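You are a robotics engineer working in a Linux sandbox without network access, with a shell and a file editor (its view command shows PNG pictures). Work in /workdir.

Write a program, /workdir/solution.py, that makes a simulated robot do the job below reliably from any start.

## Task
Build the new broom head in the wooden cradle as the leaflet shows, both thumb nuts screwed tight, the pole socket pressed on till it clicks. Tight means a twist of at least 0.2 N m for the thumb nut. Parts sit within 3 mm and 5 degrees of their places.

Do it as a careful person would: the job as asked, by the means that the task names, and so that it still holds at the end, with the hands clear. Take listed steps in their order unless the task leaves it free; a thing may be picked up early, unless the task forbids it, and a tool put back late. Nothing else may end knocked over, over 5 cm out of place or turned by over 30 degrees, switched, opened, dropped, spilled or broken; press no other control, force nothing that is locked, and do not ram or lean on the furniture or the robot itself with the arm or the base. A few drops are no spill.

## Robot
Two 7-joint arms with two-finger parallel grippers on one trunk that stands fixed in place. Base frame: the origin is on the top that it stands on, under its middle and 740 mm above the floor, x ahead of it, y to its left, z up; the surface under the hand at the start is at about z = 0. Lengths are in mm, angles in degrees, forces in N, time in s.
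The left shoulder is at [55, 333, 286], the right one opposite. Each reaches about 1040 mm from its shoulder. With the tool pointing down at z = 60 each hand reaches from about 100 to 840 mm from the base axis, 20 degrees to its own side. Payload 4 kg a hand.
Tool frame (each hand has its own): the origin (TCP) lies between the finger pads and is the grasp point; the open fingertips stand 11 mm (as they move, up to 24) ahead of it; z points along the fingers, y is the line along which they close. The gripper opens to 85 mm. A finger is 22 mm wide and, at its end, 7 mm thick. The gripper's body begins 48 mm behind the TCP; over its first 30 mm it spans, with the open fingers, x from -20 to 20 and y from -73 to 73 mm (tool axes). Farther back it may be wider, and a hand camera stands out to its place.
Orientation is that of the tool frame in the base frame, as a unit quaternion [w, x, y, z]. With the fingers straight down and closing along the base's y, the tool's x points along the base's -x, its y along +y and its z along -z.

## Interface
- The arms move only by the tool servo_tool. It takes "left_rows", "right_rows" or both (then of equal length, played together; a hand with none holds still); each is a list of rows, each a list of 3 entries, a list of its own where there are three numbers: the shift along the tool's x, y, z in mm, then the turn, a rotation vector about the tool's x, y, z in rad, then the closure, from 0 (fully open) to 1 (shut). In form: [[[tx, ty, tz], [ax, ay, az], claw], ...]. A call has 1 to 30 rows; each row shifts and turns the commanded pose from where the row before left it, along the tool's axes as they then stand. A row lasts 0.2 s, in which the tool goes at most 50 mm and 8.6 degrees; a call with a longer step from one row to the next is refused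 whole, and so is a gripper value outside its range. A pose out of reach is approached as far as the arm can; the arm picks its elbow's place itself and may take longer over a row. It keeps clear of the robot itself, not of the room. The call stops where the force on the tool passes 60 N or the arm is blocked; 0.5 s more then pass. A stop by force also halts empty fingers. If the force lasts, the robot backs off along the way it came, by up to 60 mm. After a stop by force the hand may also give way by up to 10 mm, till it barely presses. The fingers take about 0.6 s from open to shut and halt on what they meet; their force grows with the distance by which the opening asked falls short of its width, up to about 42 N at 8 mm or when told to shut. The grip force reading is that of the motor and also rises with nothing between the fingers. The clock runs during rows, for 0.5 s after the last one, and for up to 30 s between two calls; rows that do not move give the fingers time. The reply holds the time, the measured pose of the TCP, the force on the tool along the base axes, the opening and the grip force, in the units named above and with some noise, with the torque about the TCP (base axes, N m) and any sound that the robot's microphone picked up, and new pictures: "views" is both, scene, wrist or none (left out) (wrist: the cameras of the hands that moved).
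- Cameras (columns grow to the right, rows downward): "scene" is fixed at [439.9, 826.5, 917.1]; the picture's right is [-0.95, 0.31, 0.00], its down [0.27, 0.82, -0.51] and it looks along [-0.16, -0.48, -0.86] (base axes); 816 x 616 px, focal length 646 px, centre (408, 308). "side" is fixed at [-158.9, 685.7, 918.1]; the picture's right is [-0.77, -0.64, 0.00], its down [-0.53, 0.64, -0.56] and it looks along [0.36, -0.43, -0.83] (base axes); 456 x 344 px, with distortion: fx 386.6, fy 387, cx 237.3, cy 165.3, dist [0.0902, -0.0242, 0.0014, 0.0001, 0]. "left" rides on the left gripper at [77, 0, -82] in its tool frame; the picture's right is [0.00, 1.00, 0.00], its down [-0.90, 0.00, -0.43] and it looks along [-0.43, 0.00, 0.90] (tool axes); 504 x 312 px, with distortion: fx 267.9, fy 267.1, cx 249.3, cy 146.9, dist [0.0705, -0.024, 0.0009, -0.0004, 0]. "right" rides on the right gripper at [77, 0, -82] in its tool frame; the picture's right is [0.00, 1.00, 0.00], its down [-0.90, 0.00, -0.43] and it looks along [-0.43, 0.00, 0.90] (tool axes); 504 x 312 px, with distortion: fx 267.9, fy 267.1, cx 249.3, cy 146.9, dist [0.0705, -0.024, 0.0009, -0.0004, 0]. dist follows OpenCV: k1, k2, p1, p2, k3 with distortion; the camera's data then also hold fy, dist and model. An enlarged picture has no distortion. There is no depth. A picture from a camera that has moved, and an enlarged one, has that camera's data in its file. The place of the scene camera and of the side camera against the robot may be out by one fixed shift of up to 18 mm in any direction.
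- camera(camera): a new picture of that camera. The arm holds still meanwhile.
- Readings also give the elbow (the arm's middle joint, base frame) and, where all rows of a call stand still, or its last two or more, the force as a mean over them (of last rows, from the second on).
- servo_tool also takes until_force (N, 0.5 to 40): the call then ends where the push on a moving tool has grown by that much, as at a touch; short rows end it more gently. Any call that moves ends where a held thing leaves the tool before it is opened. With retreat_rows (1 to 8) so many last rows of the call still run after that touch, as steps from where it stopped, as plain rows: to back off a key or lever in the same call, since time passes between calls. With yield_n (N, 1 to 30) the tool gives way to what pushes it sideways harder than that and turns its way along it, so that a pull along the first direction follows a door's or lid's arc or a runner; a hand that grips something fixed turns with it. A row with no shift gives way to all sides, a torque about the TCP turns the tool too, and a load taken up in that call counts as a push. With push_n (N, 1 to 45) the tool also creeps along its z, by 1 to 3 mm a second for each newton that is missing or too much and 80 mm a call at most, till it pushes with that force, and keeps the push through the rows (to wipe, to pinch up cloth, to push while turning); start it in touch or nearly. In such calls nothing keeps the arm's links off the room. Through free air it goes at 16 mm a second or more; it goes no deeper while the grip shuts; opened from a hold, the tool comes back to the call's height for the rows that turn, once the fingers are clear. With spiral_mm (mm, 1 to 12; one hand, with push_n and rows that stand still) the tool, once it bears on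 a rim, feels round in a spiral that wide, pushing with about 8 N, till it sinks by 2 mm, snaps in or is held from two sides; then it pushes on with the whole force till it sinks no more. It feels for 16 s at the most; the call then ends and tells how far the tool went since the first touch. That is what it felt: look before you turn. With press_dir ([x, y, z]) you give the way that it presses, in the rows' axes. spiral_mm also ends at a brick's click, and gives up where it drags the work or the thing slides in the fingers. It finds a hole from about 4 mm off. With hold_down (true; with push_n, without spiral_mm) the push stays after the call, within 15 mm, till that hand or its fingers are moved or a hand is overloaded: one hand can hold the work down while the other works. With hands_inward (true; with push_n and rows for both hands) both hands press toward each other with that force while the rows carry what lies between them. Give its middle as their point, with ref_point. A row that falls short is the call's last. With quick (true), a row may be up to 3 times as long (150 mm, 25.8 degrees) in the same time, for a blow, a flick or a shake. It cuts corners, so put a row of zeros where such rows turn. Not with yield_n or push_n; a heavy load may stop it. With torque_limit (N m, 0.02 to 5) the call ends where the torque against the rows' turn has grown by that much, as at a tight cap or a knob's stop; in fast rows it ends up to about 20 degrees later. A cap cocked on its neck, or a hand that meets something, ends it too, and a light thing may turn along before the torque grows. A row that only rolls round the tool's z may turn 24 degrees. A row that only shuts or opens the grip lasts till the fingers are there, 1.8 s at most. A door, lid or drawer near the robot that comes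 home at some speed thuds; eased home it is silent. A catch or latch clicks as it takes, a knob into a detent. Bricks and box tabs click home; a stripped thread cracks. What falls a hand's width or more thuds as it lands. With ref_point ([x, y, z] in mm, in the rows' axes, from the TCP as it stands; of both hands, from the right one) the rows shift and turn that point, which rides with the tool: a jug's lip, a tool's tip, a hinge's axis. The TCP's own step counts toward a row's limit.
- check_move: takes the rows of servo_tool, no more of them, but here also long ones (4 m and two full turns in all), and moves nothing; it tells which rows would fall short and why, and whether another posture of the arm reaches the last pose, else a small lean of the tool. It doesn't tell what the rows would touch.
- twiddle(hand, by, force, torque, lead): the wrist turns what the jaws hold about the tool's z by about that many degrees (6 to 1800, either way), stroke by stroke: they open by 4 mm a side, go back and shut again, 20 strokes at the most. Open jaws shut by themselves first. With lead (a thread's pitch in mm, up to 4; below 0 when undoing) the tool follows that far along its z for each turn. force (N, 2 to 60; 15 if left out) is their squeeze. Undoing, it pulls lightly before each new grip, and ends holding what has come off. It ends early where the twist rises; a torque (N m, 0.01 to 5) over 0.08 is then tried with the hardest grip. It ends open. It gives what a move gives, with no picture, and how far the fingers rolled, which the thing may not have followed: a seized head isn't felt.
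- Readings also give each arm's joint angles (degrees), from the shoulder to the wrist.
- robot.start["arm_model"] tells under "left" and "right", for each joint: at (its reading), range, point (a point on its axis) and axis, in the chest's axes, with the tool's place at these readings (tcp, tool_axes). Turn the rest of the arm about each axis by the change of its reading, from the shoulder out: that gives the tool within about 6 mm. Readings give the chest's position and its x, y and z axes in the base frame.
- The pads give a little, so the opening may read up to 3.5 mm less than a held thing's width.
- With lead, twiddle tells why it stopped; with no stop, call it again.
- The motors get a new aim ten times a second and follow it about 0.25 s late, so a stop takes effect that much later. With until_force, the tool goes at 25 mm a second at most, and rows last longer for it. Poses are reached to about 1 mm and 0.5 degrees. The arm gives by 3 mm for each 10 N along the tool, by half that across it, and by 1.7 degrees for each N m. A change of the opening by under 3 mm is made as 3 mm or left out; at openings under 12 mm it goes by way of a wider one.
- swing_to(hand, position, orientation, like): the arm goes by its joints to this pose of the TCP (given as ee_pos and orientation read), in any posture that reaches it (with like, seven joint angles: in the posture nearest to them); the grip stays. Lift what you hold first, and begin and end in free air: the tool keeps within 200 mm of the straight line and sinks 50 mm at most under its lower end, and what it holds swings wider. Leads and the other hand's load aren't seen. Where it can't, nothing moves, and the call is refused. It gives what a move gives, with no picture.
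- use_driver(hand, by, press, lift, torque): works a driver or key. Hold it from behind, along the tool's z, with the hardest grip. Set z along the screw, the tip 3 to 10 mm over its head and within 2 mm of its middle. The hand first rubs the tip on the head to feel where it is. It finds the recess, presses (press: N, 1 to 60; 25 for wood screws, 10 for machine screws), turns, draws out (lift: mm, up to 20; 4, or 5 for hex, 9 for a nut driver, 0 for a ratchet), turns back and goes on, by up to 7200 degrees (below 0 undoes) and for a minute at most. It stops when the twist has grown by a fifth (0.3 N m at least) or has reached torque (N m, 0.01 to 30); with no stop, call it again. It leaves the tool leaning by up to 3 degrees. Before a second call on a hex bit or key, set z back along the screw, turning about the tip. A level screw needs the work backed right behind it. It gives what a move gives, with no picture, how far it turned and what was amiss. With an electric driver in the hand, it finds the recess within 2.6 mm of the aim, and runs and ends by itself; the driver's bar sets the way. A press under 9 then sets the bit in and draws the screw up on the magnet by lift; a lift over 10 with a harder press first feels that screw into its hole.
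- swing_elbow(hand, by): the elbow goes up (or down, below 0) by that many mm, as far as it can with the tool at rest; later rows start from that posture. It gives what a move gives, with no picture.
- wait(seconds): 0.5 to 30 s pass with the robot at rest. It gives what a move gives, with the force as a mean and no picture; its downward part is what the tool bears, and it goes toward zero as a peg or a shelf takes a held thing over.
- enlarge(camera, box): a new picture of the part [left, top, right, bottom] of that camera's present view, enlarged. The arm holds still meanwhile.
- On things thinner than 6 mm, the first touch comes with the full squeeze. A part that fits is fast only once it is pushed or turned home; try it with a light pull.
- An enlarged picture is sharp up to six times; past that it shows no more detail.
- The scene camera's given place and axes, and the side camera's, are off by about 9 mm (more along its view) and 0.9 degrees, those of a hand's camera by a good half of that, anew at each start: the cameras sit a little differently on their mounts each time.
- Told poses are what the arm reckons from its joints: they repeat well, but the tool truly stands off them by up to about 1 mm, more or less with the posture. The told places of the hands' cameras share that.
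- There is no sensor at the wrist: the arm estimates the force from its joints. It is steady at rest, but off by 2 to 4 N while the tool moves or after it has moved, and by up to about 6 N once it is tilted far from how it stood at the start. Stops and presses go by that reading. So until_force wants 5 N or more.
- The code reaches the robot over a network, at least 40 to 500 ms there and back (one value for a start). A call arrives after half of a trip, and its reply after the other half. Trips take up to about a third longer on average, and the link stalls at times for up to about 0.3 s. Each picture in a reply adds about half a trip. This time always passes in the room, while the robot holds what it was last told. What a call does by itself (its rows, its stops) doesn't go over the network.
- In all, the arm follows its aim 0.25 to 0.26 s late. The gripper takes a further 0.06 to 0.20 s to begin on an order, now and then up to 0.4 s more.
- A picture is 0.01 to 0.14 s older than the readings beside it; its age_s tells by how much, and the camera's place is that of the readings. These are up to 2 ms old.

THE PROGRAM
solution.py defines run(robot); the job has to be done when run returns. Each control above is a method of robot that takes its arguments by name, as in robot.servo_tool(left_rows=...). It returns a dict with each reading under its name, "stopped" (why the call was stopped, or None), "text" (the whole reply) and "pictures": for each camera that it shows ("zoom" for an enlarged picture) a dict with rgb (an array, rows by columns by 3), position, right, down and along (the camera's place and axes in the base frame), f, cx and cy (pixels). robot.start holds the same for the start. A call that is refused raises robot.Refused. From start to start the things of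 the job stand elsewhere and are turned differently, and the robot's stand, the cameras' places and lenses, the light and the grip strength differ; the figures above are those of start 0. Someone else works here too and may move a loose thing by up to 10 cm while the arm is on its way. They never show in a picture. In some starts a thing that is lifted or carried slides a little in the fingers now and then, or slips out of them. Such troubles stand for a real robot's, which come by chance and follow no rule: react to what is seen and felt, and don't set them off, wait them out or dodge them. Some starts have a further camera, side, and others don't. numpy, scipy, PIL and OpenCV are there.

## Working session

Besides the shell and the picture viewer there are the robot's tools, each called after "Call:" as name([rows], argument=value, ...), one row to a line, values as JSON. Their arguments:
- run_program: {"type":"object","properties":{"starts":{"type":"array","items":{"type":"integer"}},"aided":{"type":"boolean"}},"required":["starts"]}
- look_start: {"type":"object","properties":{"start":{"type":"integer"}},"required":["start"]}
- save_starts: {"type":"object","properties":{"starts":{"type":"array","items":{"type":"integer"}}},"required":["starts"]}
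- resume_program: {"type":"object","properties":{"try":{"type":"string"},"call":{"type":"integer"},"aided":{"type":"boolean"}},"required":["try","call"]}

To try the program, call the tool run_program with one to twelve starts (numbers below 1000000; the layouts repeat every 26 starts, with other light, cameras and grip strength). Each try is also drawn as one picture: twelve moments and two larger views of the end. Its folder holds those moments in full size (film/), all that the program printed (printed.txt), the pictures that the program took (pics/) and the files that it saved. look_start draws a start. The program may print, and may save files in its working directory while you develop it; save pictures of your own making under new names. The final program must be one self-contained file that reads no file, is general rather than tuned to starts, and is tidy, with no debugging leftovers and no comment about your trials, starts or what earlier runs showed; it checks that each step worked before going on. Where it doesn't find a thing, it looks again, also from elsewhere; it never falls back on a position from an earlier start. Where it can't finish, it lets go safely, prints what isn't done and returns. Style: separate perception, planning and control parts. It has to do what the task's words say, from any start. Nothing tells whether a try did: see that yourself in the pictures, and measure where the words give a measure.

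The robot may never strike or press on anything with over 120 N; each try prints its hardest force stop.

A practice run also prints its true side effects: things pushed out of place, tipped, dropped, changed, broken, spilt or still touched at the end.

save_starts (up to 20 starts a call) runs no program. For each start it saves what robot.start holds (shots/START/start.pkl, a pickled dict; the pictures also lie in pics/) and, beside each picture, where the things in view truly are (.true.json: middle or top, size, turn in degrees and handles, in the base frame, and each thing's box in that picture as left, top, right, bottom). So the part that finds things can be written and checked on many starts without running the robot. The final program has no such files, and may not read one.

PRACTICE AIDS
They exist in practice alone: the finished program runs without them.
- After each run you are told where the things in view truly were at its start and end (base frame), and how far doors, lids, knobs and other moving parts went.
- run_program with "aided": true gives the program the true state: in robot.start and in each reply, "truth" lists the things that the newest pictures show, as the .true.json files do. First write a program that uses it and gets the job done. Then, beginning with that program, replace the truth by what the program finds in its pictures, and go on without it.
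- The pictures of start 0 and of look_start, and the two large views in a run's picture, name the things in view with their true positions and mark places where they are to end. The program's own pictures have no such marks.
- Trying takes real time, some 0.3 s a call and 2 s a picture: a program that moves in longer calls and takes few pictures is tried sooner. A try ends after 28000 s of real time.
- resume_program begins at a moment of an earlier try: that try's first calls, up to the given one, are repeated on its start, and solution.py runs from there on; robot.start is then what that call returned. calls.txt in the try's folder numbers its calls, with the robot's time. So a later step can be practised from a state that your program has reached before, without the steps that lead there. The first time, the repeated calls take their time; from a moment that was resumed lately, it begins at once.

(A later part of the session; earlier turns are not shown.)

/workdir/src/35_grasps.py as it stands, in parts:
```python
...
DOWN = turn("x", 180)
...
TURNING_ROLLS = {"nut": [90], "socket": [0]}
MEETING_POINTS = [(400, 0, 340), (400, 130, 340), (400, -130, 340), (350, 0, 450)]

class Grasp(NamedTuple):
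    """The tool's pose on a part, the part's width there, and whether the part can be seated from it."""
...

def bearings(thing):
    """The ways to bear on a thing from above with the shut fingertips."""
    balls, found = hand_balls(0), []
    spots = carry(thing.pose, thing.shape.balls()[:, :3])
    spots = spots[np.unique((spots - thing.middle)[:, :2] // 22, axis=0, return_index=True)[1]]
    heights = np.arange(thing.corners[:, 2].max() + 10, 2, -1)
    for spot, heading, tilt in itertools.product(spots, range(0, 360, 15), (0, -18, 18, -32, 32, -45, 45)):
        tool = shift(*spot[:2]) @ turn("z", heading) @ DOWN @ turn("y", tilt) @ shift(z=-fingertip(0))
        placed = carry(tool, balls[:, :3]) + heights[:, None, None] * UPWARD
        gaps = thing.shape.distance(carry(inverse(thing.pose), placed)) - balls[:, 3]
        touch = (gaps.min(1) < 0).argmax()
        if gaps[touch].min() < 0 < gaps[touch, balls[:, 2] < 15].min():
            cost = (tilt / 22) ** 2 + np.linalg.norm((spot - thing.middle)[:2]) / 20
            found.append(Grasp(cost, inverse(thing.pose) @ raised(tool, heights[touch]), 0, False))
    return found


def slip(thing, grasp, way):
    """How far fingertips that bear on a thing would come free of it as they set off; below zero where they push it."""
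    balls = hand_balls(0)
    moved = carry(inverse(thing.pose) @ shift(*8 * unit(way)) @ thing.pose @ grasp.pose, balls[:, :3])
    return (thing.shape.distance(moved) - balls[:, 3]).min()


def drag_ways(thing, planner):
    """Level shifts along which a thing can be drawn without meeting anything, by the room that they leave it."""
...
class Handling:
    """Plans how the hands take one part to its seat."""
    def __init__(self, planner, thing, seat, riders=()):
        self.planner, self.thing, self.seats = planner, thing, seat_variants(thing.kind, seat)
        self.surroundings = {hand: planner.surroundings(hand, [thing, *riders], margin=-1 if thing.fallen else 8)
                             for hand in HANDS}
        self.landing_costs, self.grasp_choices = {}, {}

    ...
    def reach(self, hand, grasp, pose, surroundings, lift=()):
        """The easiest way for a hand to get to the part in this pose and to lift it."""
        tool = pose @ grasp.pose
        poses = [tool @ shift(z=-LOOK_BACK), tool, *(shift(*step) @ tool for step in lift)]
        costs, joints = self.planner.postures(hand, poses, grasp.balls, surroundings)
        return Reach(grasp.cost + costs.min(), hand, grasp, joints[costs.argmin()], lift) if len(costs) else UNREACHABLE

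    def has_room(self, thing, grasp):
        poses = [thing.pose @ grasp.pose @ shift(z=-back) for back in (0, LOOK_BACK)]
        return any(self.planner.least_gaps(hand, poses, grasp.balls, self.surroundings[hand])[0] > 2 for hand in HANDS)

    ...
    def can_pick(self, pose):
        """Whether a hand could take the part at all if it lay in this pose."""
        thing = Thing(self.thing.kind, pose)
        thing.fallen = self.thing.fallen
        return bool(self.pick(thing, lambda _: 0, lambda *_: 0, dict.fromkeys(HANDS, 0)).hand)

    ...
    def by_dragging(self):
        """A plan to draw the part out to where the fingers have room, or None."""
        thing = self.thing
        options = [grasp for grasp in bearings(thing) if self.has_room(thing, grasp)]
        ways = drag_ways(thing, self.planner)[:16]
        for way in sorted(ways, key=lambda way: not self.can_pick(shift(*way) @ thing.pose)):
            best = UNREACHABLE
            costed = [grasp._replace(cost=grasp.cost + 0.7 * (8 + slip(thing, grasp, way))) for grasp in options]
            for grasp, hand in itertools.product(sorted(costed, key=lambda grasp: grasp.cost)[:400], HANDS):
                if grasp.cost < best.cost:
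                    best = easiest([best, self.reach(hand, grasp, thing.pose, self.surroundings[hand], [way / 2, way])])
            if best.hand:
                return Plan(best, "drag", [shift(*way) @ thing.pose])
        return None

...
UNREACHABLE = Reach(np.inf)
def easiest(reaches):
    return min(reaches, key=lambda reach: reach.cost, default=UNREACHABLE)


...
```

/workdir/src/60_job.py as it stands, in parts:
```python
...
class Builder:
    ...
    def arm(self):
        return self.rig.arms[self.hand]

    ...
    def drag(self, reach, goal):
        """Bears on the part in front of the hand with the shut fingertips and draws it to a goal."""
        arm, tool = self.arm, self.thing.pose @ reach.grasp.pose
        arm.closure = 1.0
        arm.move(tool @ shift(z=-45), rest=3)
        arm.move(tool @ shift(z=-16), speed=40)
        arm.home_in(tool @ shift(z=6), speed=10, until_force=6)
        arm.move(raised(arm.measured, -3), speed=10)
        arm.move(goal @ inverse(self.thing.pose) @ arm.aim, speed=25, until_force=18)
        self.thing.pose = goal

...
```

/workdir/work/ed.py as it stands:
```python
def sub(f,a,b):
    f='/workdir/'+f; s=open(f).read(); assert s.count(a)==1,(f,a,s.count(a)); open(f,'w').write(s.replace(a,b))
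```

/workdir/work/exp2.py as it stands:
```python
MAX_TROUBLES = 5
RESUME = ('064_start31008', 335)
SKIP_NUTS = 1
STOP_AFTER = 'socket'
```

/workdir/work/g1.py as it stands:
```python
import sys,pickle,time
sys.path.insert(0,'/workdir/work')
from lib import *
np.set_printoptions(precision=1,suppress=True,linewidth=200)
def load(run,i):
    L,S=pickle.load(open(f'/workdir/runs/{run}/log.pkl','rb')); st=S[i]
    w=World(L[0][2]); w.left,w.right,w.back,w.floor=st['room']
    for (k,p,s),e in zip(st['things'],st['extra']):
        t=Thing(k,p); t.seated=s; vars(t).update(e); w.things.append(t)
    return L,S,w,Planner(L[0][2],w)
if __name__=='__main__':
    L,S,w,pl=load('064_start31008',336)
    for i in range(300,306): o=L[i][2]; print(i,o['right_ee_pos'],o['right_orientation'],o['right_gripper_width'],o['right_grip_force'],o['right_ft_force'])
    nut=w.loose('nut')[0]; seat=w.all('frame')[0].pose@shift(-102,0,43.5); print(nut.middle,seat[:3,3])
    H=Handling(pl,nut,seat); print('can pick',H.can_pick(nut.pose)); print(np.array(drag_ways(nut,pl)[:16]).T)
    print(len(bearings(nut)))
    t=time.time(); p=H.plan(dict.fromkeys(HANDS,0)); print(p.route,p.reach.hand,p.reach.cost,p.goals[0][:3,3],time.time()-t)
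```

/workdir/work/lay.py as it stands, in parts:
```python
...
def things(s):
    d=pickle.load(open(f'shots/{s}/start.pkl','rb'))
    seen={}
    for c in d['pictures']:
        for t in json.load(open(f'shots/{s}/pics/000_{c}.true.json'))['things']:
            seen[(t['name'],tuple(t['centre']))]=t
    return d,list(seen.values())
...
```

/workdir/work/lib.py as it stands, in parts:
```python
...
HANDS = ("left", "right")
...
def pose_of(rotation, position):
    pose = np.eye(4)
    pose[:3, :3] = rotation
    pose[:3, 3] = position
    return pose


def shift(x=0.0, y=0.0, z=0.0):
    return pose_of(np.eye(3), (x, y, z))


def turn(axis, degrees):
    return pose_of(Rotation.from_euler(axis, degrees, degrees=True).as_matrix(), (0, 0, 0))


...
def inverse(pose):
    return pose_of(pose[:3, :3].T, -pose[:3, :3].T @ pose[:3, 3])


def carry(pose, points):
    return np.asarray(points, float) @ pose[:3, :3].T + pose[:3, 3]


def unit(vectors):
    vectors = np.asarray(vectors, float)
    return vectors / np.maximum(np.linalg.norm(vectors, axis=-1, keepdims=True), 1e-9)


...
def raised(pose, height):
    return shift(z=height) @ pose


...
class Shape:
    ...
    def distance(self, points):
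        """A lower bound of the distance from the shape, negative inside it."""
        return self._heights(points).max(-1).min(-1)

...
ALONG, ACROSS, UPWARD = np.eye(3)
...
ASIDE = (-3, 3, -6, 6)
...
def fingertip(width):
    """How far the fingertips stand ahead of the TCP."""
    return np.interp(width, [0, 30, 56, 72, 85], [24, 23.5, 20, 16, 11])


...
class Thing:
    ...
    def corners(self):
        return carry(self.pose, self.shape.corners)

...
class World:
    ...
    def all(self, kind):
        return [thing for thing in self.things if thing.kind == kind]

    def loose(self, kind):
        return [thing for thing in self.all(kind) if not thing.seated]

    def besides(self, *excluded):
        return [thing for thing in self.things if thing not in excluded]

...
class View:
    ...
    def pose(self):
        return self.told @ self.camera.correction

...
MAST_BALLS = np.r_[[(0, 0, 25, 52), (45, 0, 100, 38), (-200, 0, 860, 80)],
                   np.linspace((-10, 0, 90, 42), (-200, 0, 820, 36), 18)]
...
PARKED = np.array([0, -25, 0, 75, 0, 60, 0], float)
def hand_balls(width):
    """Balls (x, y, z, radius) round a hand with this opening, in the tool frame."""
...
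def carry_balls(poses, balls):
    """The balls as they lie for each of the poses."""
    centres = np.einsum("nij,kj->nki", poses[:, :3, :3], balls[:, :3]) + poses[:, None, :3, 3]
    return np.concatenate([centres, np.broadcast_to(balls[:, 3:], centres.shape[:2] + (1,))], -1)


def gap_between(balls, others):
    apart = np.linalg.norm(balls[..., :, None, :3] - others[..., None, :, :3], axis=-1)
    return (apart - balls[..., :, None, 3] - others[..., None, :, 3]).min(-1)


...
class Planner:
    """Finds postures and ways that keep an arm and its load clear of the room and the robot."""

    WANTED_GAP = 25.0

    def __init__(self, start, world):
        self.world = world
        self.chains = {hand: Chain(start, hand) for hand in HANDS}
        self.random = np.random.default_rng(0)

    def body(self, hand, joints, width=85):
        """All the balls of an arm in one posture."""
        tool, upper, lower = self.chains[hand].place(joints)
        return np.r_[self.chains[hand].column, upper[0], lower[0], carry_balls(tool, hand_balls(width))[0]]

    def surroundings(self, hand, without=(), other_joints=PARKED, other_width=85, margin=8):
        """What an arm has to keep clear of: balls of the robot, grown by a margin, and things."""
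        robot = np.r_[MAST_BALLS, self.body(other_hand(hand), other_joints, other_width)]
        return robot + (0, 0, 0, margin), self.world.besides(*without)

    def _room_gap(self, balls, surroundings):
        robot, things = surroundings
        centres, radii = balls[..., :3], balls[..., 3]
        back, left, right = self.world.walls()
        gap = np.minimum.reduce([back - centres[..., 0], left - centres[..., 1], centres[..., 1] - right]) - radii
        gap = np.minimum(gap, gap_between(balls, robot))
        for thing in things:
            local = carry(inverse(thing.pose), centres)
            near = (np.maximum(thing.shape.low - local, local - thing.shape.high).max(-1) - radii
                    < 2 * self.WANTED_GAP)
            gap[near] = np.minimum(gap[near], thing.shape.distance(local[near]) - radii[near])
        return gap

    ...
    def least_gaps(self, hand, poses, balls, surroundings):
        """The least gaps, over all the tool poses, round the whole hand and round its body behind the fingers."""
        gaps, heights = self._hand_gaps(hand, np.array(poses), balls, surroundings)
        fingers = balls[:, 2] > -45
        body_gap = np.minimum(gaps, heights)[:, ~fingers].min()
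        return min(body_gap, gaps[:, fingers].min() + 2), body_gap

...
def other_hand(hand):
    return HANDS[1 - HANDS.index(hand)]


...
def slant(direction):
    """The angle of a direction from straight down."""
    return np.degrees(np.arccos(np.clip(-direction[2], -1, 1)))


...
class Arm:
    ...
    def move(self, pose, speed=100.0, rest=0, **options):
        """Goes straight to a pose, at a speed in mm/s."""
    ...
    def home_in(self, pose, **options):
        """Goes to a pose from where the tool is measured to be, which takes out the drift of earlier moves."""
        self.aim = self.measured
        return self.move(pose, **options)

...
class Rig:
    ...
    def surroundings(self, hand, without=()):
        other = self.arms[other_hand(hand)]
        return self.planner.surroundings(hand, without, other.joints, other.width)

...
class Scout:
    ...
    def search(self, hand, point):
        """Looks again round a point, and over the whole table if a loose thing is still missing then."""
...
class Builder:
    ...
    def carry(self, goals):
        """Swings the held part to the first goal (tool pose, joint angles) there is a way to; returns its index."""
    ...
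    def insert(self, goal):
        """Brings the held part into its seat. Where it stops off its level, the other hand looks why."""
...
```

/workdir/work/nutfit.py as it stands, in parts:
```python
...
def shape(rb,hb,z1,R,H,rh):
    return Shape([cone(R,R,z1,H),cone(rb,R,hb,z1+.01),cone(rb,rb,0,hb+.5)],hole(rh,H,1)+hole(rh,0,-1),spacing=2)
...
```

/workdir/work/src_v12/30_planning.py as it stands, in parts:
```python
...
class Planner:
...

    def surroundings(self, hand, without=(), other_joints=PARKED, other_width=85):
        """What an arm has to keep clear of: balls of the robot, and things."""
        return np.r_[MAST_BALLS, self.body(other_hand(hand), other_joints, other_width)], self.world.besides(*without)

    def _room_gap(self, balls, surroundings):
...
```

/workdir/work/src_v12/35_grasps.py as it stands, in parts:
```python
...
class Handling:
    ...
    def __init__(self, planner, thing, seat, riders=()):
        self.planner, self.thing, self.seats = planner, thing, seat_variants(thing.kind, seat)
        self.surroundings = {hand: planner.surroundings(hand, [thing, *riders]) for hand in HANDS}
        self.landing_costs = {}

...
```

```bash
cd /workdir && cat > work/g4.py <<'E'
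from g1 import *
L,S,w,pl=load('064_start31008',336)
L2,S2=pickle.load(open('/workdir/runs/066_start31008/log.pkl','rb'))
nut=w.loose('nut')[0]
for t in w.things: print(t.kind,t.corners.min(0),t.corners.max(0))
for i,e in enumerate(L2):
    if "would meet" in e[2].get('text',''):
        o=e[2]
        T=pose_of(Rotation.from_quat(np.roll(o['right_orientation'],-1)).as_matrix(),o['right_ee_pos'])
        b=carry_balls(T[None],hand_balls(o['right_gripper_width']))[0]
        rob=pl.surroundings('right',[nut],o['left_joint angles'],margin=0)[0]
        g=gap_between(b,rob); k=g.argmin()
        print(i,g.min(),hand_balls(43)[k],b[k], o['left_joint angles'])
E
cd work && python3 g4.py
```

```text
cradle [154.3  59.5  -0.1] [245.1 360.2  81.6]
leaflet [415.6 -18.3  -0. ] [622.2 407.7 265. ]
carton [ 511.9 -359.2   -0. ] [ 607.1 -103.4  120. ]
strip holder [266.8 360.2  -0. ] [352.5 566.   30. ]
block holder [  8.8 436.3  -0. ] [206.1 657.3  36. ]
socket [  90.4 -220.3    0. ] [ 131.7 -155.4   31.1]
frame [171.9  96.   73.9] [228.4 324.1 122.9]
strip [193.7 121.7  19.4] [203.9 297.7 107.1]
block [206.6 126.8  19.4] [222.  200.7 107. ]
block [174.2 126.6  19.4] [189.8 200.6 107. ]
block [210.3 220.6  19.4] [225.3 294.4 107. ]
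block [177.3 220.4  19.4] [192.2 294.3 107. ]
cover [172.4  95.9  85.9] [228.7 324.4 131.3]
nut [187.5  96.  111.8] [214.  122.5 127.9]
nut [ 82.  266.5   0.4] [108.4 292.9  16.4]
349 7.48989145776973 [ -40.    0. -103.   22.] [ 97.2 262.2 156.8  22. ] [0.1, -25.1, 0.0, 75.1, 0.1, 59.8, -0.2]
393 7.799826825482924 [-6.5 25.5 17.2  4.5] [ 70.8 271.   31.7   4.5] [-0.2, -24.9, -0.1, 74.8, 0.0, 60.2, -0.1]
437 7.836829883837922 [ -40.    0. -103.   22.] [ 96.9 261.7 165.6  22. ] [0.3, -24.9, 0.2, 74.8, 0.0, 60.1, 0.2]
480 6.95032100208028 [-6.5 25.5 17.2  4.5] [ 69.6 272.   34.3   4.5] [-0.2, -24.8, -0.3, 74.5, 0.2, 60.6, -0.3]
```

```bash
cd /workdir && python3 - <<'E'
import sys; sys.path.insert(0,'work')
from ed import sub
sub('30_planning.py','''    def surroundings(self, hand, without=(), other_joints=PARKED, other_width=85, margin=8):
        """What an arm has to keep clear of: balls of the robot, grown by a margin, and things."""
        robot = np.r_[MAST_BALLS, self.body(other_hand(hand), other_joints, other_width)]
        return robot + (0, 0, 0, margin), self.world.besides(*without)
''','''    def surroundings(self, hand, without=(), other_joints=PARKED, other_width=85):
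        """What an arm has to keep clear of: balls of the robot, and things."""
        return np.r_[MAST_BALLS, self.body(other_hand(hand), other_joints, other_width)], self.world.besides(*without)
''')
sub('30_planning.py','gap = np.minimum(gap, gap_between(balls, robot))','gap = np.minimum(gap, gap_between(balls, robot) - self.OWN_GAP)')
sub('30_planning.py','''    WANTED_GAP = 25.0
''','''    WANTED_GAP = 25.0
    OWN_GAP = 8.0  # what the robot keeps between its own parts
''')
sub('35_grasps.py','''        self.surroundings = {hand: planner.surroundings(hand, [thing, *riders], margin=-1 if thing.fallen else 8)
                             for hand in HANDS}
''','''        self.surroundings = {hand: planner.surroundings(hand, [thing, *riders]) for hand in HANDS}
''')
sub('35_grasps.py','''def slip(thing, grasp, way):''','''def pushes(thing, way):
    """The ways to stand the shut fingertips just over the table behind a thing that is to go along a level way."""
    balls, found, ahead = hand_balls(0), [], unit(way)
    backs = np.arange(np.linalg.norm(thing.shape.high - thing.shape.low) / 2 + 30, 0, -1)
    for aside, heading, tilt in itertools.product((0, *ASIDE), range(0, 360, 15), FINGERTIP_TILTS):
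        spot = thing.middle + aside * np.cross(UPWARD, ahead)
        tool = fingertips_at(*spot[:2], 8 + 11 * np.sin(np.radians(abs(tilt))), heading, tilt)
        placed = carry(tool, balls[:, :3]) - backs[:, None, None] * ahead
        near = (thing.shape.distance(carry(inverse(thing.pose), placed)) - balls[:, 3]).min(1) < 4
        if near.argmax():
            cost = (tilt / 22) ** 2 + (aside / 8) ** 2 + 2 * (1 - abs(tool[:3, 1] @ ahead))
            found.append(Grasp(cost, inverse(thing.pose) @ shift(*-backs[near.argmax()] * ahead) @ tool, 0, False))
    return found


def slip(thing, grasp, way):''')
sub('35_grasps.py','''def bearings(thing):''','''def fingertips_at(x, y, z, heading, tilt):
    """The pose of a shut hand that points down, but for a tilt, with its fingertips at a point."""
    return shift(x, y, z) @ turn("z", heading) @ DOWN @ turn("y", tilt) @ shift(z=-fingertip(0))


def bearings(thing):''')
sub('35_grasps.py','''range(0, 360, 15), (0, -18, 18, -32, 32, -45, 45)):
        tool = shift(*spot[:2]) @ turn("z", heading) @ DOWN @ turn("y", tilt) @ shift(z=-fingertip(0))
''','''range(0, 360, 15), FINGERTIP_TILTS):
        tool = fingertips_at(*spot[:2], 0, heading, tilt)
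''')
sub('35_grasps.py','''MEETING_POINTS =''','''FINGERTIP_TILTS = (0, -18, 18, -32, 32, -45, 45)
MEETING_POINTS =''')
E
cat work/ed.py; cat work/lib.py | head -20
cat > work/g5.py <<'E'
from g1 import *
L,S,w,pl=load('064_start31008',336)
nut=w.loose('nut')[0]; seat=w.all('frame')[0].pose@shift(-102,0,43.5)
H=Handling(pl,nut,seat)
for way in drag_ways(nut,pl)[:16]:
    t=time.time(); ps=pushes(nut,way); ok=[g for g in ps if H.has_room(nut,g)]
    best=easiest(H.reach(h,g,nut.pose,H.surroundings[h],[way/2,way]) for g in ok for h in HANDS)
    print(way,len(ps),len(ok),best.hand,round(best.cost,1),H.can_pick(shift(*way)@nut.pose),round(time.time()-t,1), None if not best.hand else ((nut.pose@best.grasp.pose@shift(z=fingertip(0)))[:3,3],(nut.pose@best.grasp.pose)[:3,2]*10))
E
cd work && python3 g5.py
```

```text
def sub(f,a,b):
    f='/workdir/'+f; s=open(f).read(); assert s.count(a)==1,(f,a,s.count(a)); open(f,'w').write(s.replace(a,b))
"""Builds the broom head in its cradle.

Lengths are in mm and angles in degrees; poses are 4 x 4 matrices in the base frame.
The file runs from geometry and part models over perception, planning and control to the job.
"""
import functools
import itertools
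from typing import NamedTuple

import cv2
import numpy as np
from scipy.ndimage import distance_transform_edt, gaussian_filter
from scipy.sparse.csgraph import dijkstra
from scipy.spatial.transform import Rotation

HANDS = ("left", "right")


class Trouble(Exception):
    """A step did not work out."""Traceback (most recent call last):
  File "<stdin>", line 3, in <module>
  File "/workdir/work/ed.py", line 2, in sub
    f='/workdir/'+f; s=open(f).read(); assert s.count(a)==1,(f,a,s.count(a)); open(f,'w').write(s.replace(a,b))
                       ~~~~^^^
FileNotFoundError: [Errno 2] No such file or directory: '/workdir/30_planning.py'
Traceback (most recent call last):
  File "/workdir/work/g5.py", line 6, in <module>
    t=time.time(); ps=pushes(nut,way); ok=[g for g in ps if H.has_room(nut,g)]
                      ^^^^^^
NameError: name 'pushes' is not defined
```

```bash
cd /workdir && cat work/build.sh && python3 - <<'E'
import sys; sys.path.insert(0,'work')
from ed import sub
sub('src/30_planning.py','''    def surroundings(self, hand, without=(), other_joints=PARKED, other_width=85, margin=8):
        """What an arm has to keep clear of: balls of the robot, grown by a margin, and things."""
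        robot = np.r_[MAST_BALLS, self.body(other_hand(hand), other_joints, other_width)]
        return robot + (0, 0, 0, margin), self.world.besides(*without)
''','''    def surroundings(self, hand, without=(), other_joints=PARKED, other_width=85):
        """What an arm has to keep clear of: balls of the robot, and things."""
        return np.r_[MAST_BALLS, self.body(other_hand(hand), other_joints, other_width)], self.world.besides(*without)
''')
sub('src/30_planning.py','gap = np.minimum(gap, gap_between(balls, robot))','gap = np.minimum(gap, gap_between(balls, robot) - self.OWN_GAP)')
sub('src/30_planning.py','''    WANTED_GAP = 25.0
''','''    WANTED_GAP = 25.0
    OWN_GAP = 8.0  # what the robot keeps between its own parts
''')
sub('src/35_grasps.py','''        self.surroundings = {hand: planner.surroundings(hand, [thing, *riders], margin=-1 if thing.fallen else 8)
                             for hand in HANDS}
''','''        self.surroundings = {hand: planner.surroundings(hand, [thing, *riders]) for hand in HANDS}
''')
sub('src/35_grasps.py','''def slip(thing, grasp, way):''','''def pushes(thing, way):
    """The ways to stand the shut fingertips just over the table behind a thing that is to go along a level way."""
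    balls, found, ahead = hand_balls(0), [], unit(way)
    backs = np.arange(np.linalg.norm(thing.shape.high - thing.shape.low) / 2 + 30, 0, -1)
    for aside, heading, tilt in itertools.product((0, *ASIDE), range(0, 360, 15), FINGERTIP_TILTS):
        spot = thing.middle + aside * np.cross(UPWARD, ahead)
        tool = fingertips_at(*spot[:2], 8 + 11 * np.sin(np.radians(abs(tilt))), heading, tilt)
        placed = carry(tool, balls[:, :3]) - backs[:, None, None] * ahead
        near = (thing.shape.distance(carry(inverse(thing.pose), placed)) - balls[:, 3]).min(1) < 4
        if near.argmax():
            cost = (tilt / 22) ** 2 + (aside / 8) ** 2 + 2 * (1 - abs(tool[:3, 1] @ ahead))
            found.append(Grasp(cost, inverse(thing.pose) @ shift(*-backs[near.argmax()] * ahead) @ tool, 0, False))
    return found


def slip(thing, grasp, way):''')
sub('src/35_grasps.py','''def bearings(thing):''','''def fingertips_at(x, y, z, heading, tilt):
    """The pose of a shut hand that points down, but for a tilt, with its fingertips at a point."""
    return shift(x, y, z) @ turn("z", heading) @ DOWN @ turn("y", tilt) @ shift(z=-fingertip(0))


def bearings(thing):''')
sub('src/35_grasps.py','''range(0, 360, 15), (0, -18, 18, -32, 32, -45, 45)):
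        tool = shift(*spot[:2]) @ turn("z", heading) @ DOWN @ turn("y", tilt) @ shift(z=-fingertip(0))
''','''range(0, 360, 15), FINGERTIP_TILTS):
        tool = fingertips_at(*spot[:2], 0, heading, tilt)
''')
sub('src/35_grasps.py','''MEETING_POINTS =''','''FINGERTIP_TILTS = (0, -18, 18, -32, 32, -45, 45)
MEETING_POINTS =''')
E
work/build.sh work/exp2.py; cd work && python3 g5.py
```

```text
#!/bin/bash
# build.sh [exp file] : dev build ; build.sh final : clean build
cd /workdir
if [ "$1" = final ]; then cat src/*.py > solution.py; else cat src/*.py $1 > solution.py; sed '/#HOOKS/r work/hooks.py' work/dev.py >> solution.py; fi
cat src/*.py > work/lib.py
python3 -c "import ast;ast.parse(open('solution.py').read())"
[-13.9 -78.8   0. ] 840 0 None inf True 3.7 None
[ -20.8 -118.2    0. ] 840 0 None inf True 3.6 None
[ -9.6 -54.2   0. ] 840 0 None inf True 3.4 None
[-40.  -69.3   0. ] 840 1 None inf True 3.4 None
[-27.5 -47.6   0. ] 840 1 None inf True 3.9 None
[  9.6 -54.2   0. ] 840 0 None inf True 3.9 None
[ 13.9 -78.8   0. ] 840 0 None inf True 3.9 None
[-15. -26.   0.] 840 1 left 13.1 True 3.5 (array([119.1, 309.1,  15.8]), array([ 1.8,  6.8, -7.1]))
[ -5.2 -29.5   0. ] 840 0 None inf True 3.4 None
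[ -60.  -103.9    0. ] 840 1 None inf True 3.6 None
[  5.2 -29.5   0. ] 840 0 None inf True 3.2 None
[-23.  -19.3   0. ] 840 1 None inf False 3.1 None
[  20.8 -118.2    0. ] 840 0 None inf True 3.7 None
[-42.1 -35.4   0. ] 840 1 None inf True 4.6 None
[-61.3 -51.4   0. ] 840 1 None inf True 3.4 None
[-28.2 -10.3   0. ] 840 0 None inf False 2.9 None
```

```bash
cd /workdir && sed -n 196,258p src/30_planning.py; cat src/40_control.py
```

```text
        return cost[gap > least_gap], joints[0, gap > least_gap]

    def way(self, hand, start, goal, balls, surroundings):
        """Joint waypoints from start to goal whose straight joint paths are free, or None."""
        def gaps(joints):
            return np.concatenate([self.gap(hand, joints[first:first + 40], balls, surroundings)
                                   for first in range(0, len(joints), 40)])

        end_gaps = gaps(np.array([start, goal]))

        def free(first, last):
            joints = np.linspace(first, last, int(np.abs(last - first).max() / 2.5) + 2)
            needed = np.full(len(joints), self.WANTED_GAP * 0.8)
            for end, end_gap in zip((start, goal), end_gaps):
                needed = np.minimum(needed, end_gap - 1.5 + 0.3 * np.abs(joints - end).max(1))
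            return (gaps(joints) >= needed).all()

        if free(start, goal):
            return self._split(hand, start, goal)
        limits = self.chains[hand].limits + (8, -8)
        limits[1, 0] = min(start[1], goal[1], PARKED[1])
        spread = self.random.uniform(5, 45, (600, 1)) * self.random.normal(size=(600, 7))
        blend = np.clip(self.random.uniform(-0.3, 1.3, (600, 1)), 0, 1)
        nodes = np.clip(start + (goal - start) * blend + spread, *limits.T)
        nodes = np.r_[[start, goal], nodes[gaps(nodes) > self.WANTED_GAP][:150]]
        length = np.linalg.norm((nodes[:, None] - nodes) * [1, 1.3, 1, 1, 0.6, 0.6, 0.4], axis=-1) + 25
        length[0, 1] = length[1, 0] = 0
        checked = set()
        for _ in range(300):
            before = dijkstra(length, indices=0, return_predecessors=True)[1]
            if before[1] < 0:
                break
            route = [1]
            while route[0] != 0:
                route.insert(0, before[route[0]])
            for a, b in zip(route, route[1:]):
                if (a, b) not in checked and not free(nodes[a], nodes[b]):
                    length[a, b] = length[b, a] = 0
                    break
                checked.add((a, b))
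            else:
                return [joints for a, b in zip(route, route[1:]) for joints in self._split(hand, nodes[a], nodes[b])]
        return None

    def _split(self, hand, first, last):
        """Halves a joint path until the tool keeps near the straight line in each piece, as a swing demands."""
        path = self.chains[hand].place(np.linspace(first, last, 11))[0][:, :3, 3]
        bulge = np.linalg.norm(path - np.linspace(path[0], path[-1], 11), axis=1).max()
        if bulge < 130 and path[:, 2].min() > min(path[0, 2], path[-1, 2]) - 30:
            return [last]
        middle = (first + last) / 2
        return self._split(hand, first, middle) + self._split(hand, middle, last)


def nearest_hand(thing):
    return HANDS[int(thing.middle[1] < 0)]


def other_hand(hand):
    return HANDS[1 - HANDS.index(hand)]


# ======================================================================================
# Control
# ======================================================================================

def closure_for(width):
    return float(np.clip(1 - width / 85, 0, 1))


class Arm:
    """Moves one arm and keeps track of its commanded pose."""

    def __init__(self, robot, readings, hand):
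        self.robot, self.readings, self.hand = robot, readings, hand
        self.aim = self.measured
        self.closure = 0.0
        self.held_width = self.held_force = None

    @property
    def measured(self):
        rotation = Rotation.from_quat(np.roll(self.readings[self.hand + "_orientation"], -1))
        return pose_of(rotation.as_matrix(), self.readings[self.hand + "_ee_pos"])

    @property
    def joints(self):
        return np.array(self.readings[self.hand + "_joint angles"])

    @property
    def width(self):
        return self.readings[self.hand + "_gripper_width"]

    @property
    def grip_force(self):
        return self.readings[self.hand + "_grip_force"]

    @property
    def grip_changed(self):
        return abs(self.width - self.held_width) > 1.1 or abs(self.grip_force - self.held_force) > 5

    def _call(self, control, **arguments):
        before = self.measured
        try:
            reply = getattr(self.robot, control)(**arguments)
        except self.robot.Refused as refusal:
            raise NoWay(f"the {self.hand} arm refused a move: {refusal}") from refusal
        self.readings.update(reply)
        if reply["stopped"]:
            self.aim = self.measured
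        if self.held_width and (self.width < self.held_width - 4 or "left the tool" in (reply["stopped"] or "")):
            self.aim, self.held_width = self.measured, None
            raise Dropped((before + self.aim)[:3, 3] / 2)
        return reply

    def swing(self, pose, joints):
        quaternion = np.roll(Rotation.from_matrix(pose[:3, :3]).as_quat(), 1)
        reply = self._call("swing_to", hand=self.hand, position=pose[:3, 3].tolist(),
                           orientation=quaternion.tolist(), like=joints.tolist())
        if not reply["stopped"]:
            self.aim = pose
        return reply

    def move(self, pose, speed=100.0, rest=0, **options):
        """Goes straight to a pose, at a speed in mm/s."""
        distance, angle = difference(self.aim, pose)
        count = int(max(1, np.ceil(distance / (speed * 0.2)), np.ceil(angle / 6)))
        step = step_of(inverse(self.aim) @ pose) / count
        spin = Rotation.from_rotvec(step[3:])
        rows = [[(spin ** -i).apply(step[:3]).tolist(), step[3:].tolist(), self.closure] for i in range(count)]
        rows += [[[0, 0, 0], [0, 0, 0], self.closure]] * rest
        for first in range(0, len(rows), 30):
            reply = self._call("servo_tool", **{self.hand + "_rows": rows[first:first + 30]}, **options)
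            if reply["stopped"]:
                return reply
        self.aim = self.measured if "push_n" in options else pose
        return reply

    def home_in(self, pose, **options):
        """Goes to a pose from where the tool is measured to be, which takes out the drift of earlier moves."""
        self.aim = self.measured
        return self.move(pose, **options)

    def touch_down(self, pose):
        """Goes down till it touches, a little past the pose at most, and returns its height over the pose."""
        far = self.measured[2, 3] - pose[2, 3] > 20
        if not (far and self.home_in(raised(pose, 16), speed=20, until_force=6)["stopped"]):
            self.home_in(raised(pose, -9), speed=10, until_force=6)
        return self.measured[2, 3] - pose[2, 3]

    def feel_round(self):
        """Presses down and goes round in a spiral till the held part sinks in."""
        self.move(self.aim, rest=2, push_n=10, spiral_mm=3.5, press_dir=(-self.aim[2, :3]).tolist())

    def feel_down(self, pose, lowest_rim):
        """Touches down, feeling round wherever the held part meets a rim, and returns the height over the pose."""
        height, before = self.touch_down(pose), np.inf
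        while lowest_rim < height < before - 2:
            self.feel_round()
            height, before = self.touch_down(shift(*(self.measured - pose)[:2, 3]) @ pose), height
        return height

    def grip(self, width):
        self.held_width = None
        if self.closure != closure_for(width):
            self.closure = closure_for(width)
            self.move(self.aim)

    def release(self, back=LOOK_BACK):
        """Opens the fingers and backs off along them."""
        self.grip(opening_for(self.width))
        self.move(self.aim @ shift(z=-35), speed=60)
        self.closure = 0.0
        self.move(self.aim @ shift(z=35 - back))

    def screw(self, degrees, torque, lead):
        reply = self._call("twiddle", hand=self.hand, by=degrees, force=20, torque=torque, lead=lead)
        self.aim, self.closure = self.measured, closure_for(self.width)
        return reply

    def picture(self, box=None):
        if box is None:
            return self.robot.camera(camera=self.hand)["pictures"][self.hand]
        return self.robot.enlarge(camera=self.hand, box=box)["pictures"]["zoom"]


class Rig:
    """Both arms, moved along planned ways."""

    def __init__(self, robot, world):
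        self.robot = robot
        readings = dict(robot.start)
        self.arms = {hand: Arm(robot, readings, hand) for hand in HANDS}
        self.planner = Planner(robot.start, world)
        self.loads = {hand: np.zeros((0, 4)) for hand in HANDS}
        self.bumps = 0

    def balls(self, hand):
        return np.r_[hand_balls(self.arms[hand].width), self.loads[hand]]

    def surroundings(self, hand, without=()):
        other = self.arms[other_hand(hand)]
        return self.planner.surroundings(hand, without, other.joints, other.width)

    def _swing(self, hand, pose, joints):
        """Follows a straight joint path, in shorter and shorter pieces where the arm refuses it as a whole."""
        arm = self.arms[hand]
        try:
            reply = arm.swing(pose, joints)
        except NoWay:
            if np.abs(joints - arm.joints).max() > 20:
                middle = (arm.joints + joints) / 2
                self._swing(hand, self.planner.chains[hand].place(middle)[0][0], middle)
                return np.abs(arm.joints - middle).max() < 12 and self._swing(hand, pose, joints)
            reply = arm.home_in(pose)
            if difference(arm.measured, pose)[0] > 8:
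                arm.aim = arm.measured
                raise
        if reply["stopped"]:
            self.bumps += 1
            raise Trouble(f"the {hand} arm was stopped on its way")
        return True

    def _follow(self, hand, pose, joints):
        """Swings to a goal, planning anew where the arm takes another posture; False where there is no way."""
        arm, chain = self.arms[hand], self.planner.chains[hand]
        for _ in range(6):
            way = self.planner.way(hand, arm.joints, joints, self.balls(hand), self.surroundings(hand))
            if way is None:
                break
            try:
                if all(self._swing(hand, chain.place(waypoint)[0][0], waypoint)
                       and np.abs(arm.joints - waypoint).max() < 12 for waypoint in way[:-1]):
                    if self._swing(hand, pose, joints):
                        return True
            except NoWay:
                break
        return False

    def travel(self, hand, goals):
        """Swings to an early one of the goals (tool pose, joint angles) that has a way to it, and returns its index."""
        for index in np.r_[0:6, 7:60:9] % len(goals) if goals else ():
            if self._follow(hand, *goals[index]):
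                return index
        raise NoWay(f"no way was found for the {hand} arm")

    def ranked(self, hand, poses, least_gap):
        """The best posture for each of the poses that can be reached, the easiest first."""
        balls, surroundings, goals = self.balls(hand), self.surroundings(hand), []
        for pose in poses:
            cost, joints = self.planner.postures(hand, [pose], balls, surroundings, least_gap)
            if len(cost):
                cost = cost + np.abs(joints - self.arms[hand].joints).max(1) / 90
                goals.append((cost.min(), pose, joints[cost.argmin()]))
        return [goal[1:] for goal in sorted(goals, key=lambda goal: goal[0])]

    def park(self, hand):
        """Takes an empty hand up and out of the way."""
        if not self.arms[hand].held_width and np.abs(self.arms[hand].joints - PARKED)[:6].max() > 25:
            self.travel(hand, [(self.planner.chains[hand].place(PARKED)[0][0], PARKED)])


def camera_pose(eye, target, heading):
    """The tool pose that looks from eye at target, with the top of the picture toward a heading."""
    along = unit(np.subtract(target, eye))
    right = unit(np.cross(along, turn("z", heading)[:3, 0]))
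    return pose_of(np.c_[right, np.cross(along, right), along], eye) @ inverse(CAMERA_MOUNT)
```

```bash
cd /workdir && python3 - <<'E'
import sys; sys.path.insert(0,'work')
from ed import sub
sub('src/35_grasps.py','''        """A plan to draw the part out to where the fingers have room, or None."""
        thing = self.thing
        options = [grasp for grasp in bearings(thing) if self.has_room(thing, grasp)]
        ways = drag_ways(thing, self.planner)[:16]
        for way in sorted(ways, key=lambda way: not self.can_pick(shift(*way) @ thing.pose)):
            best = UNREACHABLE
''','''        """A plan to draw or push the part out to where the fingers have room, or None."""
        thing = self.thing
        from_above = [grasp for grasp in bearings(thing) if self.has_room(thing, grasp)]
        ways = drag_ways(thing, self.planner)[:16]
        for way in sorted(ways, key=lambda way: not self.can_pick(shift(*way) @ thing.pose)):
            best = UNREACHABLE
            options = from_above + [grasp for grasp in pushes(thing, way) if self.has_room(thing, grasp)]
''')
E
python3 - <<'E'
import pickle,glob,re
for p in sorted(glob.glob('/workdir/runs/06[34]*/log.pkl')):
    L,S=pickle.load(open(p,'rb'))
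    out=[(i,re.search(r'out of reach.*',e[2].get('text','')).group(0)[45:160]) for i,e in enumerate(L) if 'out of reach' in e[2].get('text','')]
    print(p[14:29],len(L),out)
E
grep -l "plan drag" runs/*/notes.txt
```

```text
063_start31000/ 435 []
063_start31001/ 509 []
063_start31002/ 413 []
063_start31003/ 408 []
063_start31004/ 418 []
063_start31005/ 445 []
064_start31006/ 434 []
064_start31007/ 453 []
064_start31008/ 540 []
064_start31009/ 466 []
064_start31010/ 444 []
064_start31011/ 436 []
runs/033_start274/notes.txt
runs/034_start269/notes.txt
runs/035_start275/notes.txt
runs/035_start277/notes.txt
runs/035_start278/notes.txt
runs/035_start289/notes.txt
runs/036_start296/notes.txt
runs/042_start7801/notes.txt
runs/042_start7861/notes.txt
runs/042_start7891/notes.txt
runs/042_start7948/notes.txt
runs/046_start13056/notes.txt
runs/046_start13114/notes.txt
runs/046_start13142/notes.txt
runs/058_start23/notes.txt
runs/065_start31008/notes.txt
runs/066_start31008/notes.txt
```

```bash
cd /workdir && for r in 042_start7801 042_start7861 042_start7891 042_start7948 046_start13056 046_start13114 046_start13142 058_start23; do echo == $r; grep -A9 "plan drag" runs/$r/notes.txt | grep -E "plan|make_sure|TROUBLE|inspect" | cut -c1-120 | head -9; done; ls runs/042_start7801 runs/058_start23
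```

```text
== 042_start7801
[72] plan drag right 6.7 w0 40s
[75] inspect frame r True sup 0.73 mid [ 512.9 -190.8   24.8] moved [-0.2 -0.1  0.3 -0.  -0.  -0. ] TRUE-EST [ 0.1 -0.2 
[77] inspect frame r True sup 0.70 mid [ 512.9 -190.6   24.8] moved [-0.2  0.  -0.   0.   0.   0. ] TRUE-EST [ 0.1 -0.4 
[101] make_sure [ 494.6 -187.4   17.5] -> 0.76 [ 494.3 -186.8   16.6] TRUE-EST [ 0.7 -0.2 -0.6] tilt 125/125
[101] plan drag left 7.2 w0 22s
[106] inspect frame l True sup 0.76 mid [ 494.6 -186.8   16.6] moved [ 0.1  0.2  0.2  0.   0.1 -0. ] TRUE-EST [ 0.4 -0.2
[109] inspect frame l True sup 0.74 mid [ 494.2 -187.    16.6] moved [-0.3 -0.2 -0.2  0.   0.1 -0. ] TRUE-EST [ 0.8  0. 
[131] make_sure [ 434.7 -127.6   17.3] -> 0.77 [ 433.8 -127.6   16.8] TRUE-EST [ 0.2 -0.4 -0.8] tilt 125/125
== 042_start7861
[101] plan drag left 6.9 w0 3s
[104] inspect strip l True sup 0.82 mid [379.  343.6  11.2] moved [-0.4 -0.1  0.4  0.  -0.  -0. ] TRUE-EST [ 0.  -0.6 -0
[106] inspect strip l True sup 0.82 mid [379.3 343.5  11.2] moved [ 0.3  0.  -0.1 -0.   0.   0. ] TRUE-EST [-0.3 -0.5 -0
[130] make_sure [388.7 335.9  12.4] -> 0.76 [388.6 336.3  11.3] TRUE-EST [-0.6 -0.3 -0.3] tilt 77/77
[130] plan drag left 7.4 w0 5s
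[133] inspect strip l True sup 0.83 mid [388.  336.3  11.3] moved [-0.4 -0.1  0.4  0.  -0.  -0. ] TRUE-EST [-0.  -0.3 -0
[135] inspect strip l True sup 0.82 mid [388.4 336.7  11.3] moved [ 0.   0.1 -0.5 -0.   0.1  0. ] TRUE-EST [-0.4 -0.7 -0
[159] make_sure [397.4 340.9  12.6] -> 0.83 [398.3 340.6  11.2] TRUE-EST [-0.3  0.4 -0.2] tilt 77/76
== 042_start7891
[343] plan drag right 3.8 w0 4s
[346] inspect cover r True sup 0.70 mid [ 514.7 -184.1   37. ] moved [-0.3 -0.3 -0.4  0.  -0.   0. ] TRUE-EST [-0.7  0.1
[348] inspect cover r True sup 0.73 mid [ 514.4 -184.    37. ] moved [ 0.2  0.1  0.2 -0.   0.  -0. ] TRUE-EST [-0.4 -0. 
[372] make_sure [ 504.7 -171.3   28.4] -> 0.85 [ 504.8 -171.3   28.6] TRUE-EST [ 0.2  0.3 -0.6] tilt 90/90
[372] plan drag left 5.2 w0 9s
[377] inspect cover l True sup 0.83 mid [ 504.6 -170.9   28.6] moved [-0.4  0.   0.2  0.  -0.   0. ] TRUE-EST [ 0.4 -0.1
[380] inspect cover l True sup 0.81 mid [ 504.5 -170.8   28.6] moved [-0.2  0.   0.1  0.   0.  -0. ] TRUE-EST [ 0.5 -0.2
[404] make_sure [ 467.  -101.4   27.6] -> 0.83 [ 466.  -101.7   28.9] TRUE-EST [ 0.  -0.3 -0.9] tilt 90/90
== 042_start7948
[132] plan drag left 5.6 w0 3s
[135] inspect strip l True sup 0.88 mid [411.7  79.5   3.7] moved [-0.3 -0.   0.3  0.   0.1  0. ] TRUE-EST [ 0.3 -0.5  0
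[137] inspect strip l True sup 0.87 mid [412.3  79.6   3.7] moved [ 0.   0.  -0.6  0.  -0.  -0. ] TRUE-EST [-0.3 -0.6  0
[160] make_sure [421.3  -5.9   4.4] -> 0.71 [421.9  -4.7   4.4] TRUE-EST [ 1.1 -1.3 -0.4] tilt 88/88
[160] plan drag left 5.6 w0 3s
[165] inspect strip l True sup 0.75 mid [422.5  -6.2   4.4] moved [ 1.5  0.  -0.2  0.   0.2  0. ] TRUE-EST [ 0.5  0.2 -0
[168] inspect strip l True sup 0.74 mid [423.   -6.3   4.4] moved [ 0.4  0.  -0.5  0.  -0.3 -0. ] TRUE-EST [ 0.   0.3 -0
[193] make_sure [427.2 -52.4   4.7] -> 0.71 [428.1 -51.9   4.1] TRUE-EST [ 0.9 -0.1 -0.1] tilt 88/88
[232] plan drag left 5.6 w0 3s
== 046_start13056
[311] plan drag right 10.3 w0 5s
[318] inspect block r True sup 0.73 mid [139.3 275.4   6.8] moved [-0.3 -0.1  3.  -0.   0.4  0. ] TRUE-EST [-0.3  0.6 -0
[321] inspect block r True sup 0.75 mid [139.5 275.4   6.8] moved [ 0.1 -0.   0.2 -0.   0.1  0. ] TRUE-EST [-0.5  0.6 -0
[347] make_sure [160.2 257.2  13.2] -> 0.61 [153.  260.2   6.9] TRUE-EST [ 2.  -1.2 -0.9] tilt 87/85
[347] plan drag right 9.4 w0 5s
[354] inspect block r True sup 0.79 mid [155.8 258.9   6.9] moved [ 0.9 -0.3  3.1  0.  -0.4 -0. ] TRUE-EST [-0.8  0.1 -0
[357] inspect block r True sup 0.80 mid [155.8 259.2   6.9] moved [ 0.1  0.  -0.2 -0.   0.2  0. ] TRUE-EST [-0.8 -0.2 -0
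[382] make_sure [158.1 226.6   7.6] -> 0.60 [157.9 220.4   6.8] TRUE-EST [ 0.1  0.6 -0.8] tilt 87/87
== 046_start13114
[69] plan drag right 5.9 w0 25s
[74] inspect frame r True sup 0.89 mid [455.5 185.   25.5] moved [-0.4 -1.7 -0.   0.  -0.  -0. ] TRUE-EST [ 1.5 -0.  -0.
[76] inspect frame r True sup 0.85 mid [455.2 185.2  25.5] moved [-0.2 -0.3 -0.   0.  -0.  -0. ] TRUE-EST [ 1.8 -0.2 -0.
[100] make_sure [422.5 212.4  20.2] -> 0.71 [438.8 217.   24.6] TRUE-EST [-0.8 -1.   0.4] tilt 0/0
[169] plan drag left 8.1 w0 5s
[172] inspect strip l True sup 0.83 mid [378.1 371.2  33.8] moved [-0.5  0.1  0.6 -0.   0.1 -0. ] TRUE-EST [-0.1 -1.2 -0
[175] inspect strip l True sup 0.79 mid [378.4 371.   33.8] moved [-0.2 -0.1 -0.3  0.  -0.   0. ] TRUE-EST [-0.4 -1.  -0
[200] make_sure [384.7 347.9  50.5] -> 0.65 [387.8 360.3  23.5] TRUE-EST [-0.8 -1.3 -1.5] tilt 89/89
[200] plan drag left 7.8 w0 8s
== 046_start13142
[70] plan drag left 5.8 w0 29s
[76] inspect frame l True sup 0.88 mid [388.2 -85.   25.5] moved [ 0.1  0.3 -0.   0.   0.  -0.1] TRUE-EST [-0.2 -0.  -0.
[78] inspect frame l True sup 0.88 mid [387.9 -85.   25.5] moved [-0.  -0.3  0.   0.   0.   0.1] TRUE-EST [ 0.1 -0.  -0.
[100] make_sure [415.2 -86.7  20.2] -> 0.92 [410.8 -77.4  25. ] TRUE-EST [ 0.2 -0.6 -0. ] tilt 0/0
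== 058_start23
[263] plan drag left 5.2 w0 8s
[269] inspect cover l True sup 0.74 mid [ 201.9 -166.6   22.7] moved [ 0.6 -0.3  0.   0.  -0.   0.1] TRUE-EST [-0.9 -0.4
[272] inspect cover l True sup 0.68 mid [ 201.6 -166.8   22.7] moved [-0.2  0.2 -0.  -0.  -0.  -0. ] TRUE-EST [-0.6 -0.2
[300] make_sure [188.4 -90.6  23.7] -> 0.79 [187.6 -91.5  23.1] TRUE-EST [ 0.4  0.5 -0.1] tilt 0/0
runs/042_start7801:
calls.txt
film
film.png
log.pkl
notes.txt
pics
printed.txt
solution.py

runs/058_start23:
calls.txt
film
film.png
log.pkl
notes.txt
pics
printed.txt
solution.py
```

```bash
cd /workdir && python3 - <<'E'
import sys; sys.path.insert(0,'work')
from ed import sub
sub('src/60_job.py','''        """Bears on the part in front of the hand with the shut fingertips and draws it to a goal."""
''','''        """Sets the shut fingertips on or behind the part in front of the hand and slides it to a goal."""
''')
sub('src/60_job.py','''        arm.home_in(tool @ shift(z=6), speed=10, until_force=6)
        arm.move(raised(arm.measured, -3), speed=10)
''','''        if arm.home_in(tool @ shift(z=6), speed=10, until_force=6)["stopped"]:
            arm.move(raised(arm.measured, -3), speed=10)
''')
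E
cat work/exp2.py; work/build.sh work/exp2.py
```

```text
MAX_TROUBLES = 5
RESUME = ('064_start31008', 335)
SKIP_NUTS = 1
STOP_AFTER = 'socket'
```

Call:
resume_program(try="064_start31008", call=335, aided=true)

```text
start 31008: the program crashed; ended at 1757 s after 340 calls; force stops 0; side effects: none; picture: runs/067_start31008/film.png
truly, at the start (base frame, mm): slotted frame middle [313.0, 194.0, 25.0], turned -92.0 degrees; bristle block middle [55.0, 571.0, 50.0], turned -55.0 degrees; bristle block middle [101.0, 604.0, 50.0], turned -55.0 degrees; bristle block middle [113.0, 490.0, 50.0], turned -55.0 degrees; bristle block middle [159.0, 522.0, 50.0], turned -55.0 degrees; squeegee strip middle [310.0, 463.0, 50.0], turned -101.0 degrees; head cover middle [145.0, -17.0, 23.0], turned 119.0 degrees; thumb nut middle [281.0, -173.0, 8.0], turned -24.0 degrees; thumb nut middle [68.0, 241.0, 8.0], turned 2.0 degrees; pole socket middle [113.0, -186.0, 15.0], turned -114.0 degrees; leaflet middle [518.0, 196.0, 133.0], turned -88.0 degrees; bristle holder middle [107.0, 547.0, 18.0], turned -55.0 degrees; refill carton middle [560.0, -230.0, 60.0], turned -96.0 degrees
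truly, at the end (base frame, mm): 
While fitting the nut: no nut was found that a hand can take.
While fitting the nut: no nut was found that a hand can take.
While fitting the nut: no nut was found that a hand can take.
While fitting the nut: no nut was found that a hand can take.
While fitting the nut: no nut was found that a hand can take.
While fitting the nut: no nut was found that a hand can take.
too many troubles
```

```bash
cd /workdir && head -12 runs/067*/notes.txt | cut -c1-150; cat > work/g5.py <<'E'
from g1 import *
import lib
L,S,w,pl=load('064_start31008',336)
nut=w.loose('nut')[0]; seat=w.all('frame')[0].pose@shift(-102,0,43.5)
print(nut.middle)
H=Handling(pl,nut,seat)
balls=hand_balls(0)
# free search: any orientation, tips next to the nut
import itertools
res=[]
for ang in range(0,360,20):
    ahead=turn('z',ang)[:3,0]
    best=(-99,)
    for heading,tilt,lean in itertools.product(range(0,360,15),(0,-18,18,-32,32,-45,45,-60,60),(0,-20,20,-40,40)):
        p=nut.middle-ahead*28
        tool=shift(p[0],p[1],10)@turn('z',heading)@DOWN@turn('y',tilt)@turn('x',lean)@shift(z=-fingertip(0))
        if slant(tool[:3,2])>62: continue
        b=carry_balls(tool[None],balls)[0]
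        if gap_between(b,pl.chains['left'].column).min()<10: continue
        g=min(pl.least_gaps('right',[tool,tool@shift(z=-60),shift(*30*ahead)@tool],balls,H.surroundings['right'])[0],50)
        if g>best[0]: best=(round(g,1),heading,tilt,lean)
    print(ang,best)
E
cd work && time python3 g5.py
```

```text
[335] plan drag right 15.8 w0 55s
[343] inspect nut r True sup 0.75 mid [ 96.5 279.5   8.4] moved [ 1.2 -0.5  0.   0.   0.   0. ] TRUE-EST [-1.5  0.5 -0.4] tilt 180/180
[346] inspect nut r True sup 0.75 mid [ 96.3 279.4   8.4] moved [-0.1  0.2 -0.   0.  -0.  -0. ] TRUE-EST [-1.3  0.6 -0.4] tilt 180/180
[347]    823s/79 servo r [88.9, 236.1, 73.3] w 0.0 j7 -107.7 F[0.2, -0.1, 0.3] M[0.05, -0.1, -0.11]  
[348]    825s/80 servo r [92.9, 251.7, 49.4] w 0.0 j7 -109.6 F[0.5, 0.2, -0.9] M[0.2, -0.01, -0.05]  
[349]    828s/82 servo r [95.0, 260.6, 36.6] w 0.0 j7 -110.3 F[-0.7, 1.3, 0.5] M[-0.09, -0.28, -0.11] {'until_force': 6} stopped in row 12 (right hand
[350]    829s/82 servo r [94.5, 259.7, 34.8] w 0.0 j7 -111.3 F[-0.6, -0.5, 4.2] M[-0.02, -0.24, -0.07]  
[351]    832s/84 servo r [65.6, 213.6, 32.8] w 0.0 j7 -122.6 F[0.9, 0.9, 0.4] M[-0.02, -0.05, -0.04] {'until_force': 18} 
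[371] make_sure [264.8 403.3  37. ] -> None
[381] make_sure [101.8 276.8  16.4] -> 0.84 [ 96.5 282.7   8.4]
[381] find_fallen nut True
[381] bring ----- seated False h inf real 161
[ 95.2 279.7   8.4]
0 (-99,)
20 (-99,)
40 (np.float64(0.7), 45, 32, 20)
60 (np.float64(-2.2), 45, 60, 0)
80 (np.float64(-2.9), 240, -32, 0)
100 (np.float64(-3.2), 240, -32, 0)
120 (np.float64(-3.4), 240, -32, 0)
140 (np.float64(-3.4), 240, -32, 0)
160 (np.float64(-3.1), 240, -32, 0)
180 (np.float64(-5.9), 180, -18, -40)
200 (np.float64(-1.6), 165, 0, -40)
220 (np.float64(-12.3), 240, -32, -20)
240 (-99,)
260 (-99,)
280 (-99,)
300 (-99,)
320 (-99,)
340 (-99,)
real	0m5.342s
user	0m5.444s
sys	0m0.143s
```

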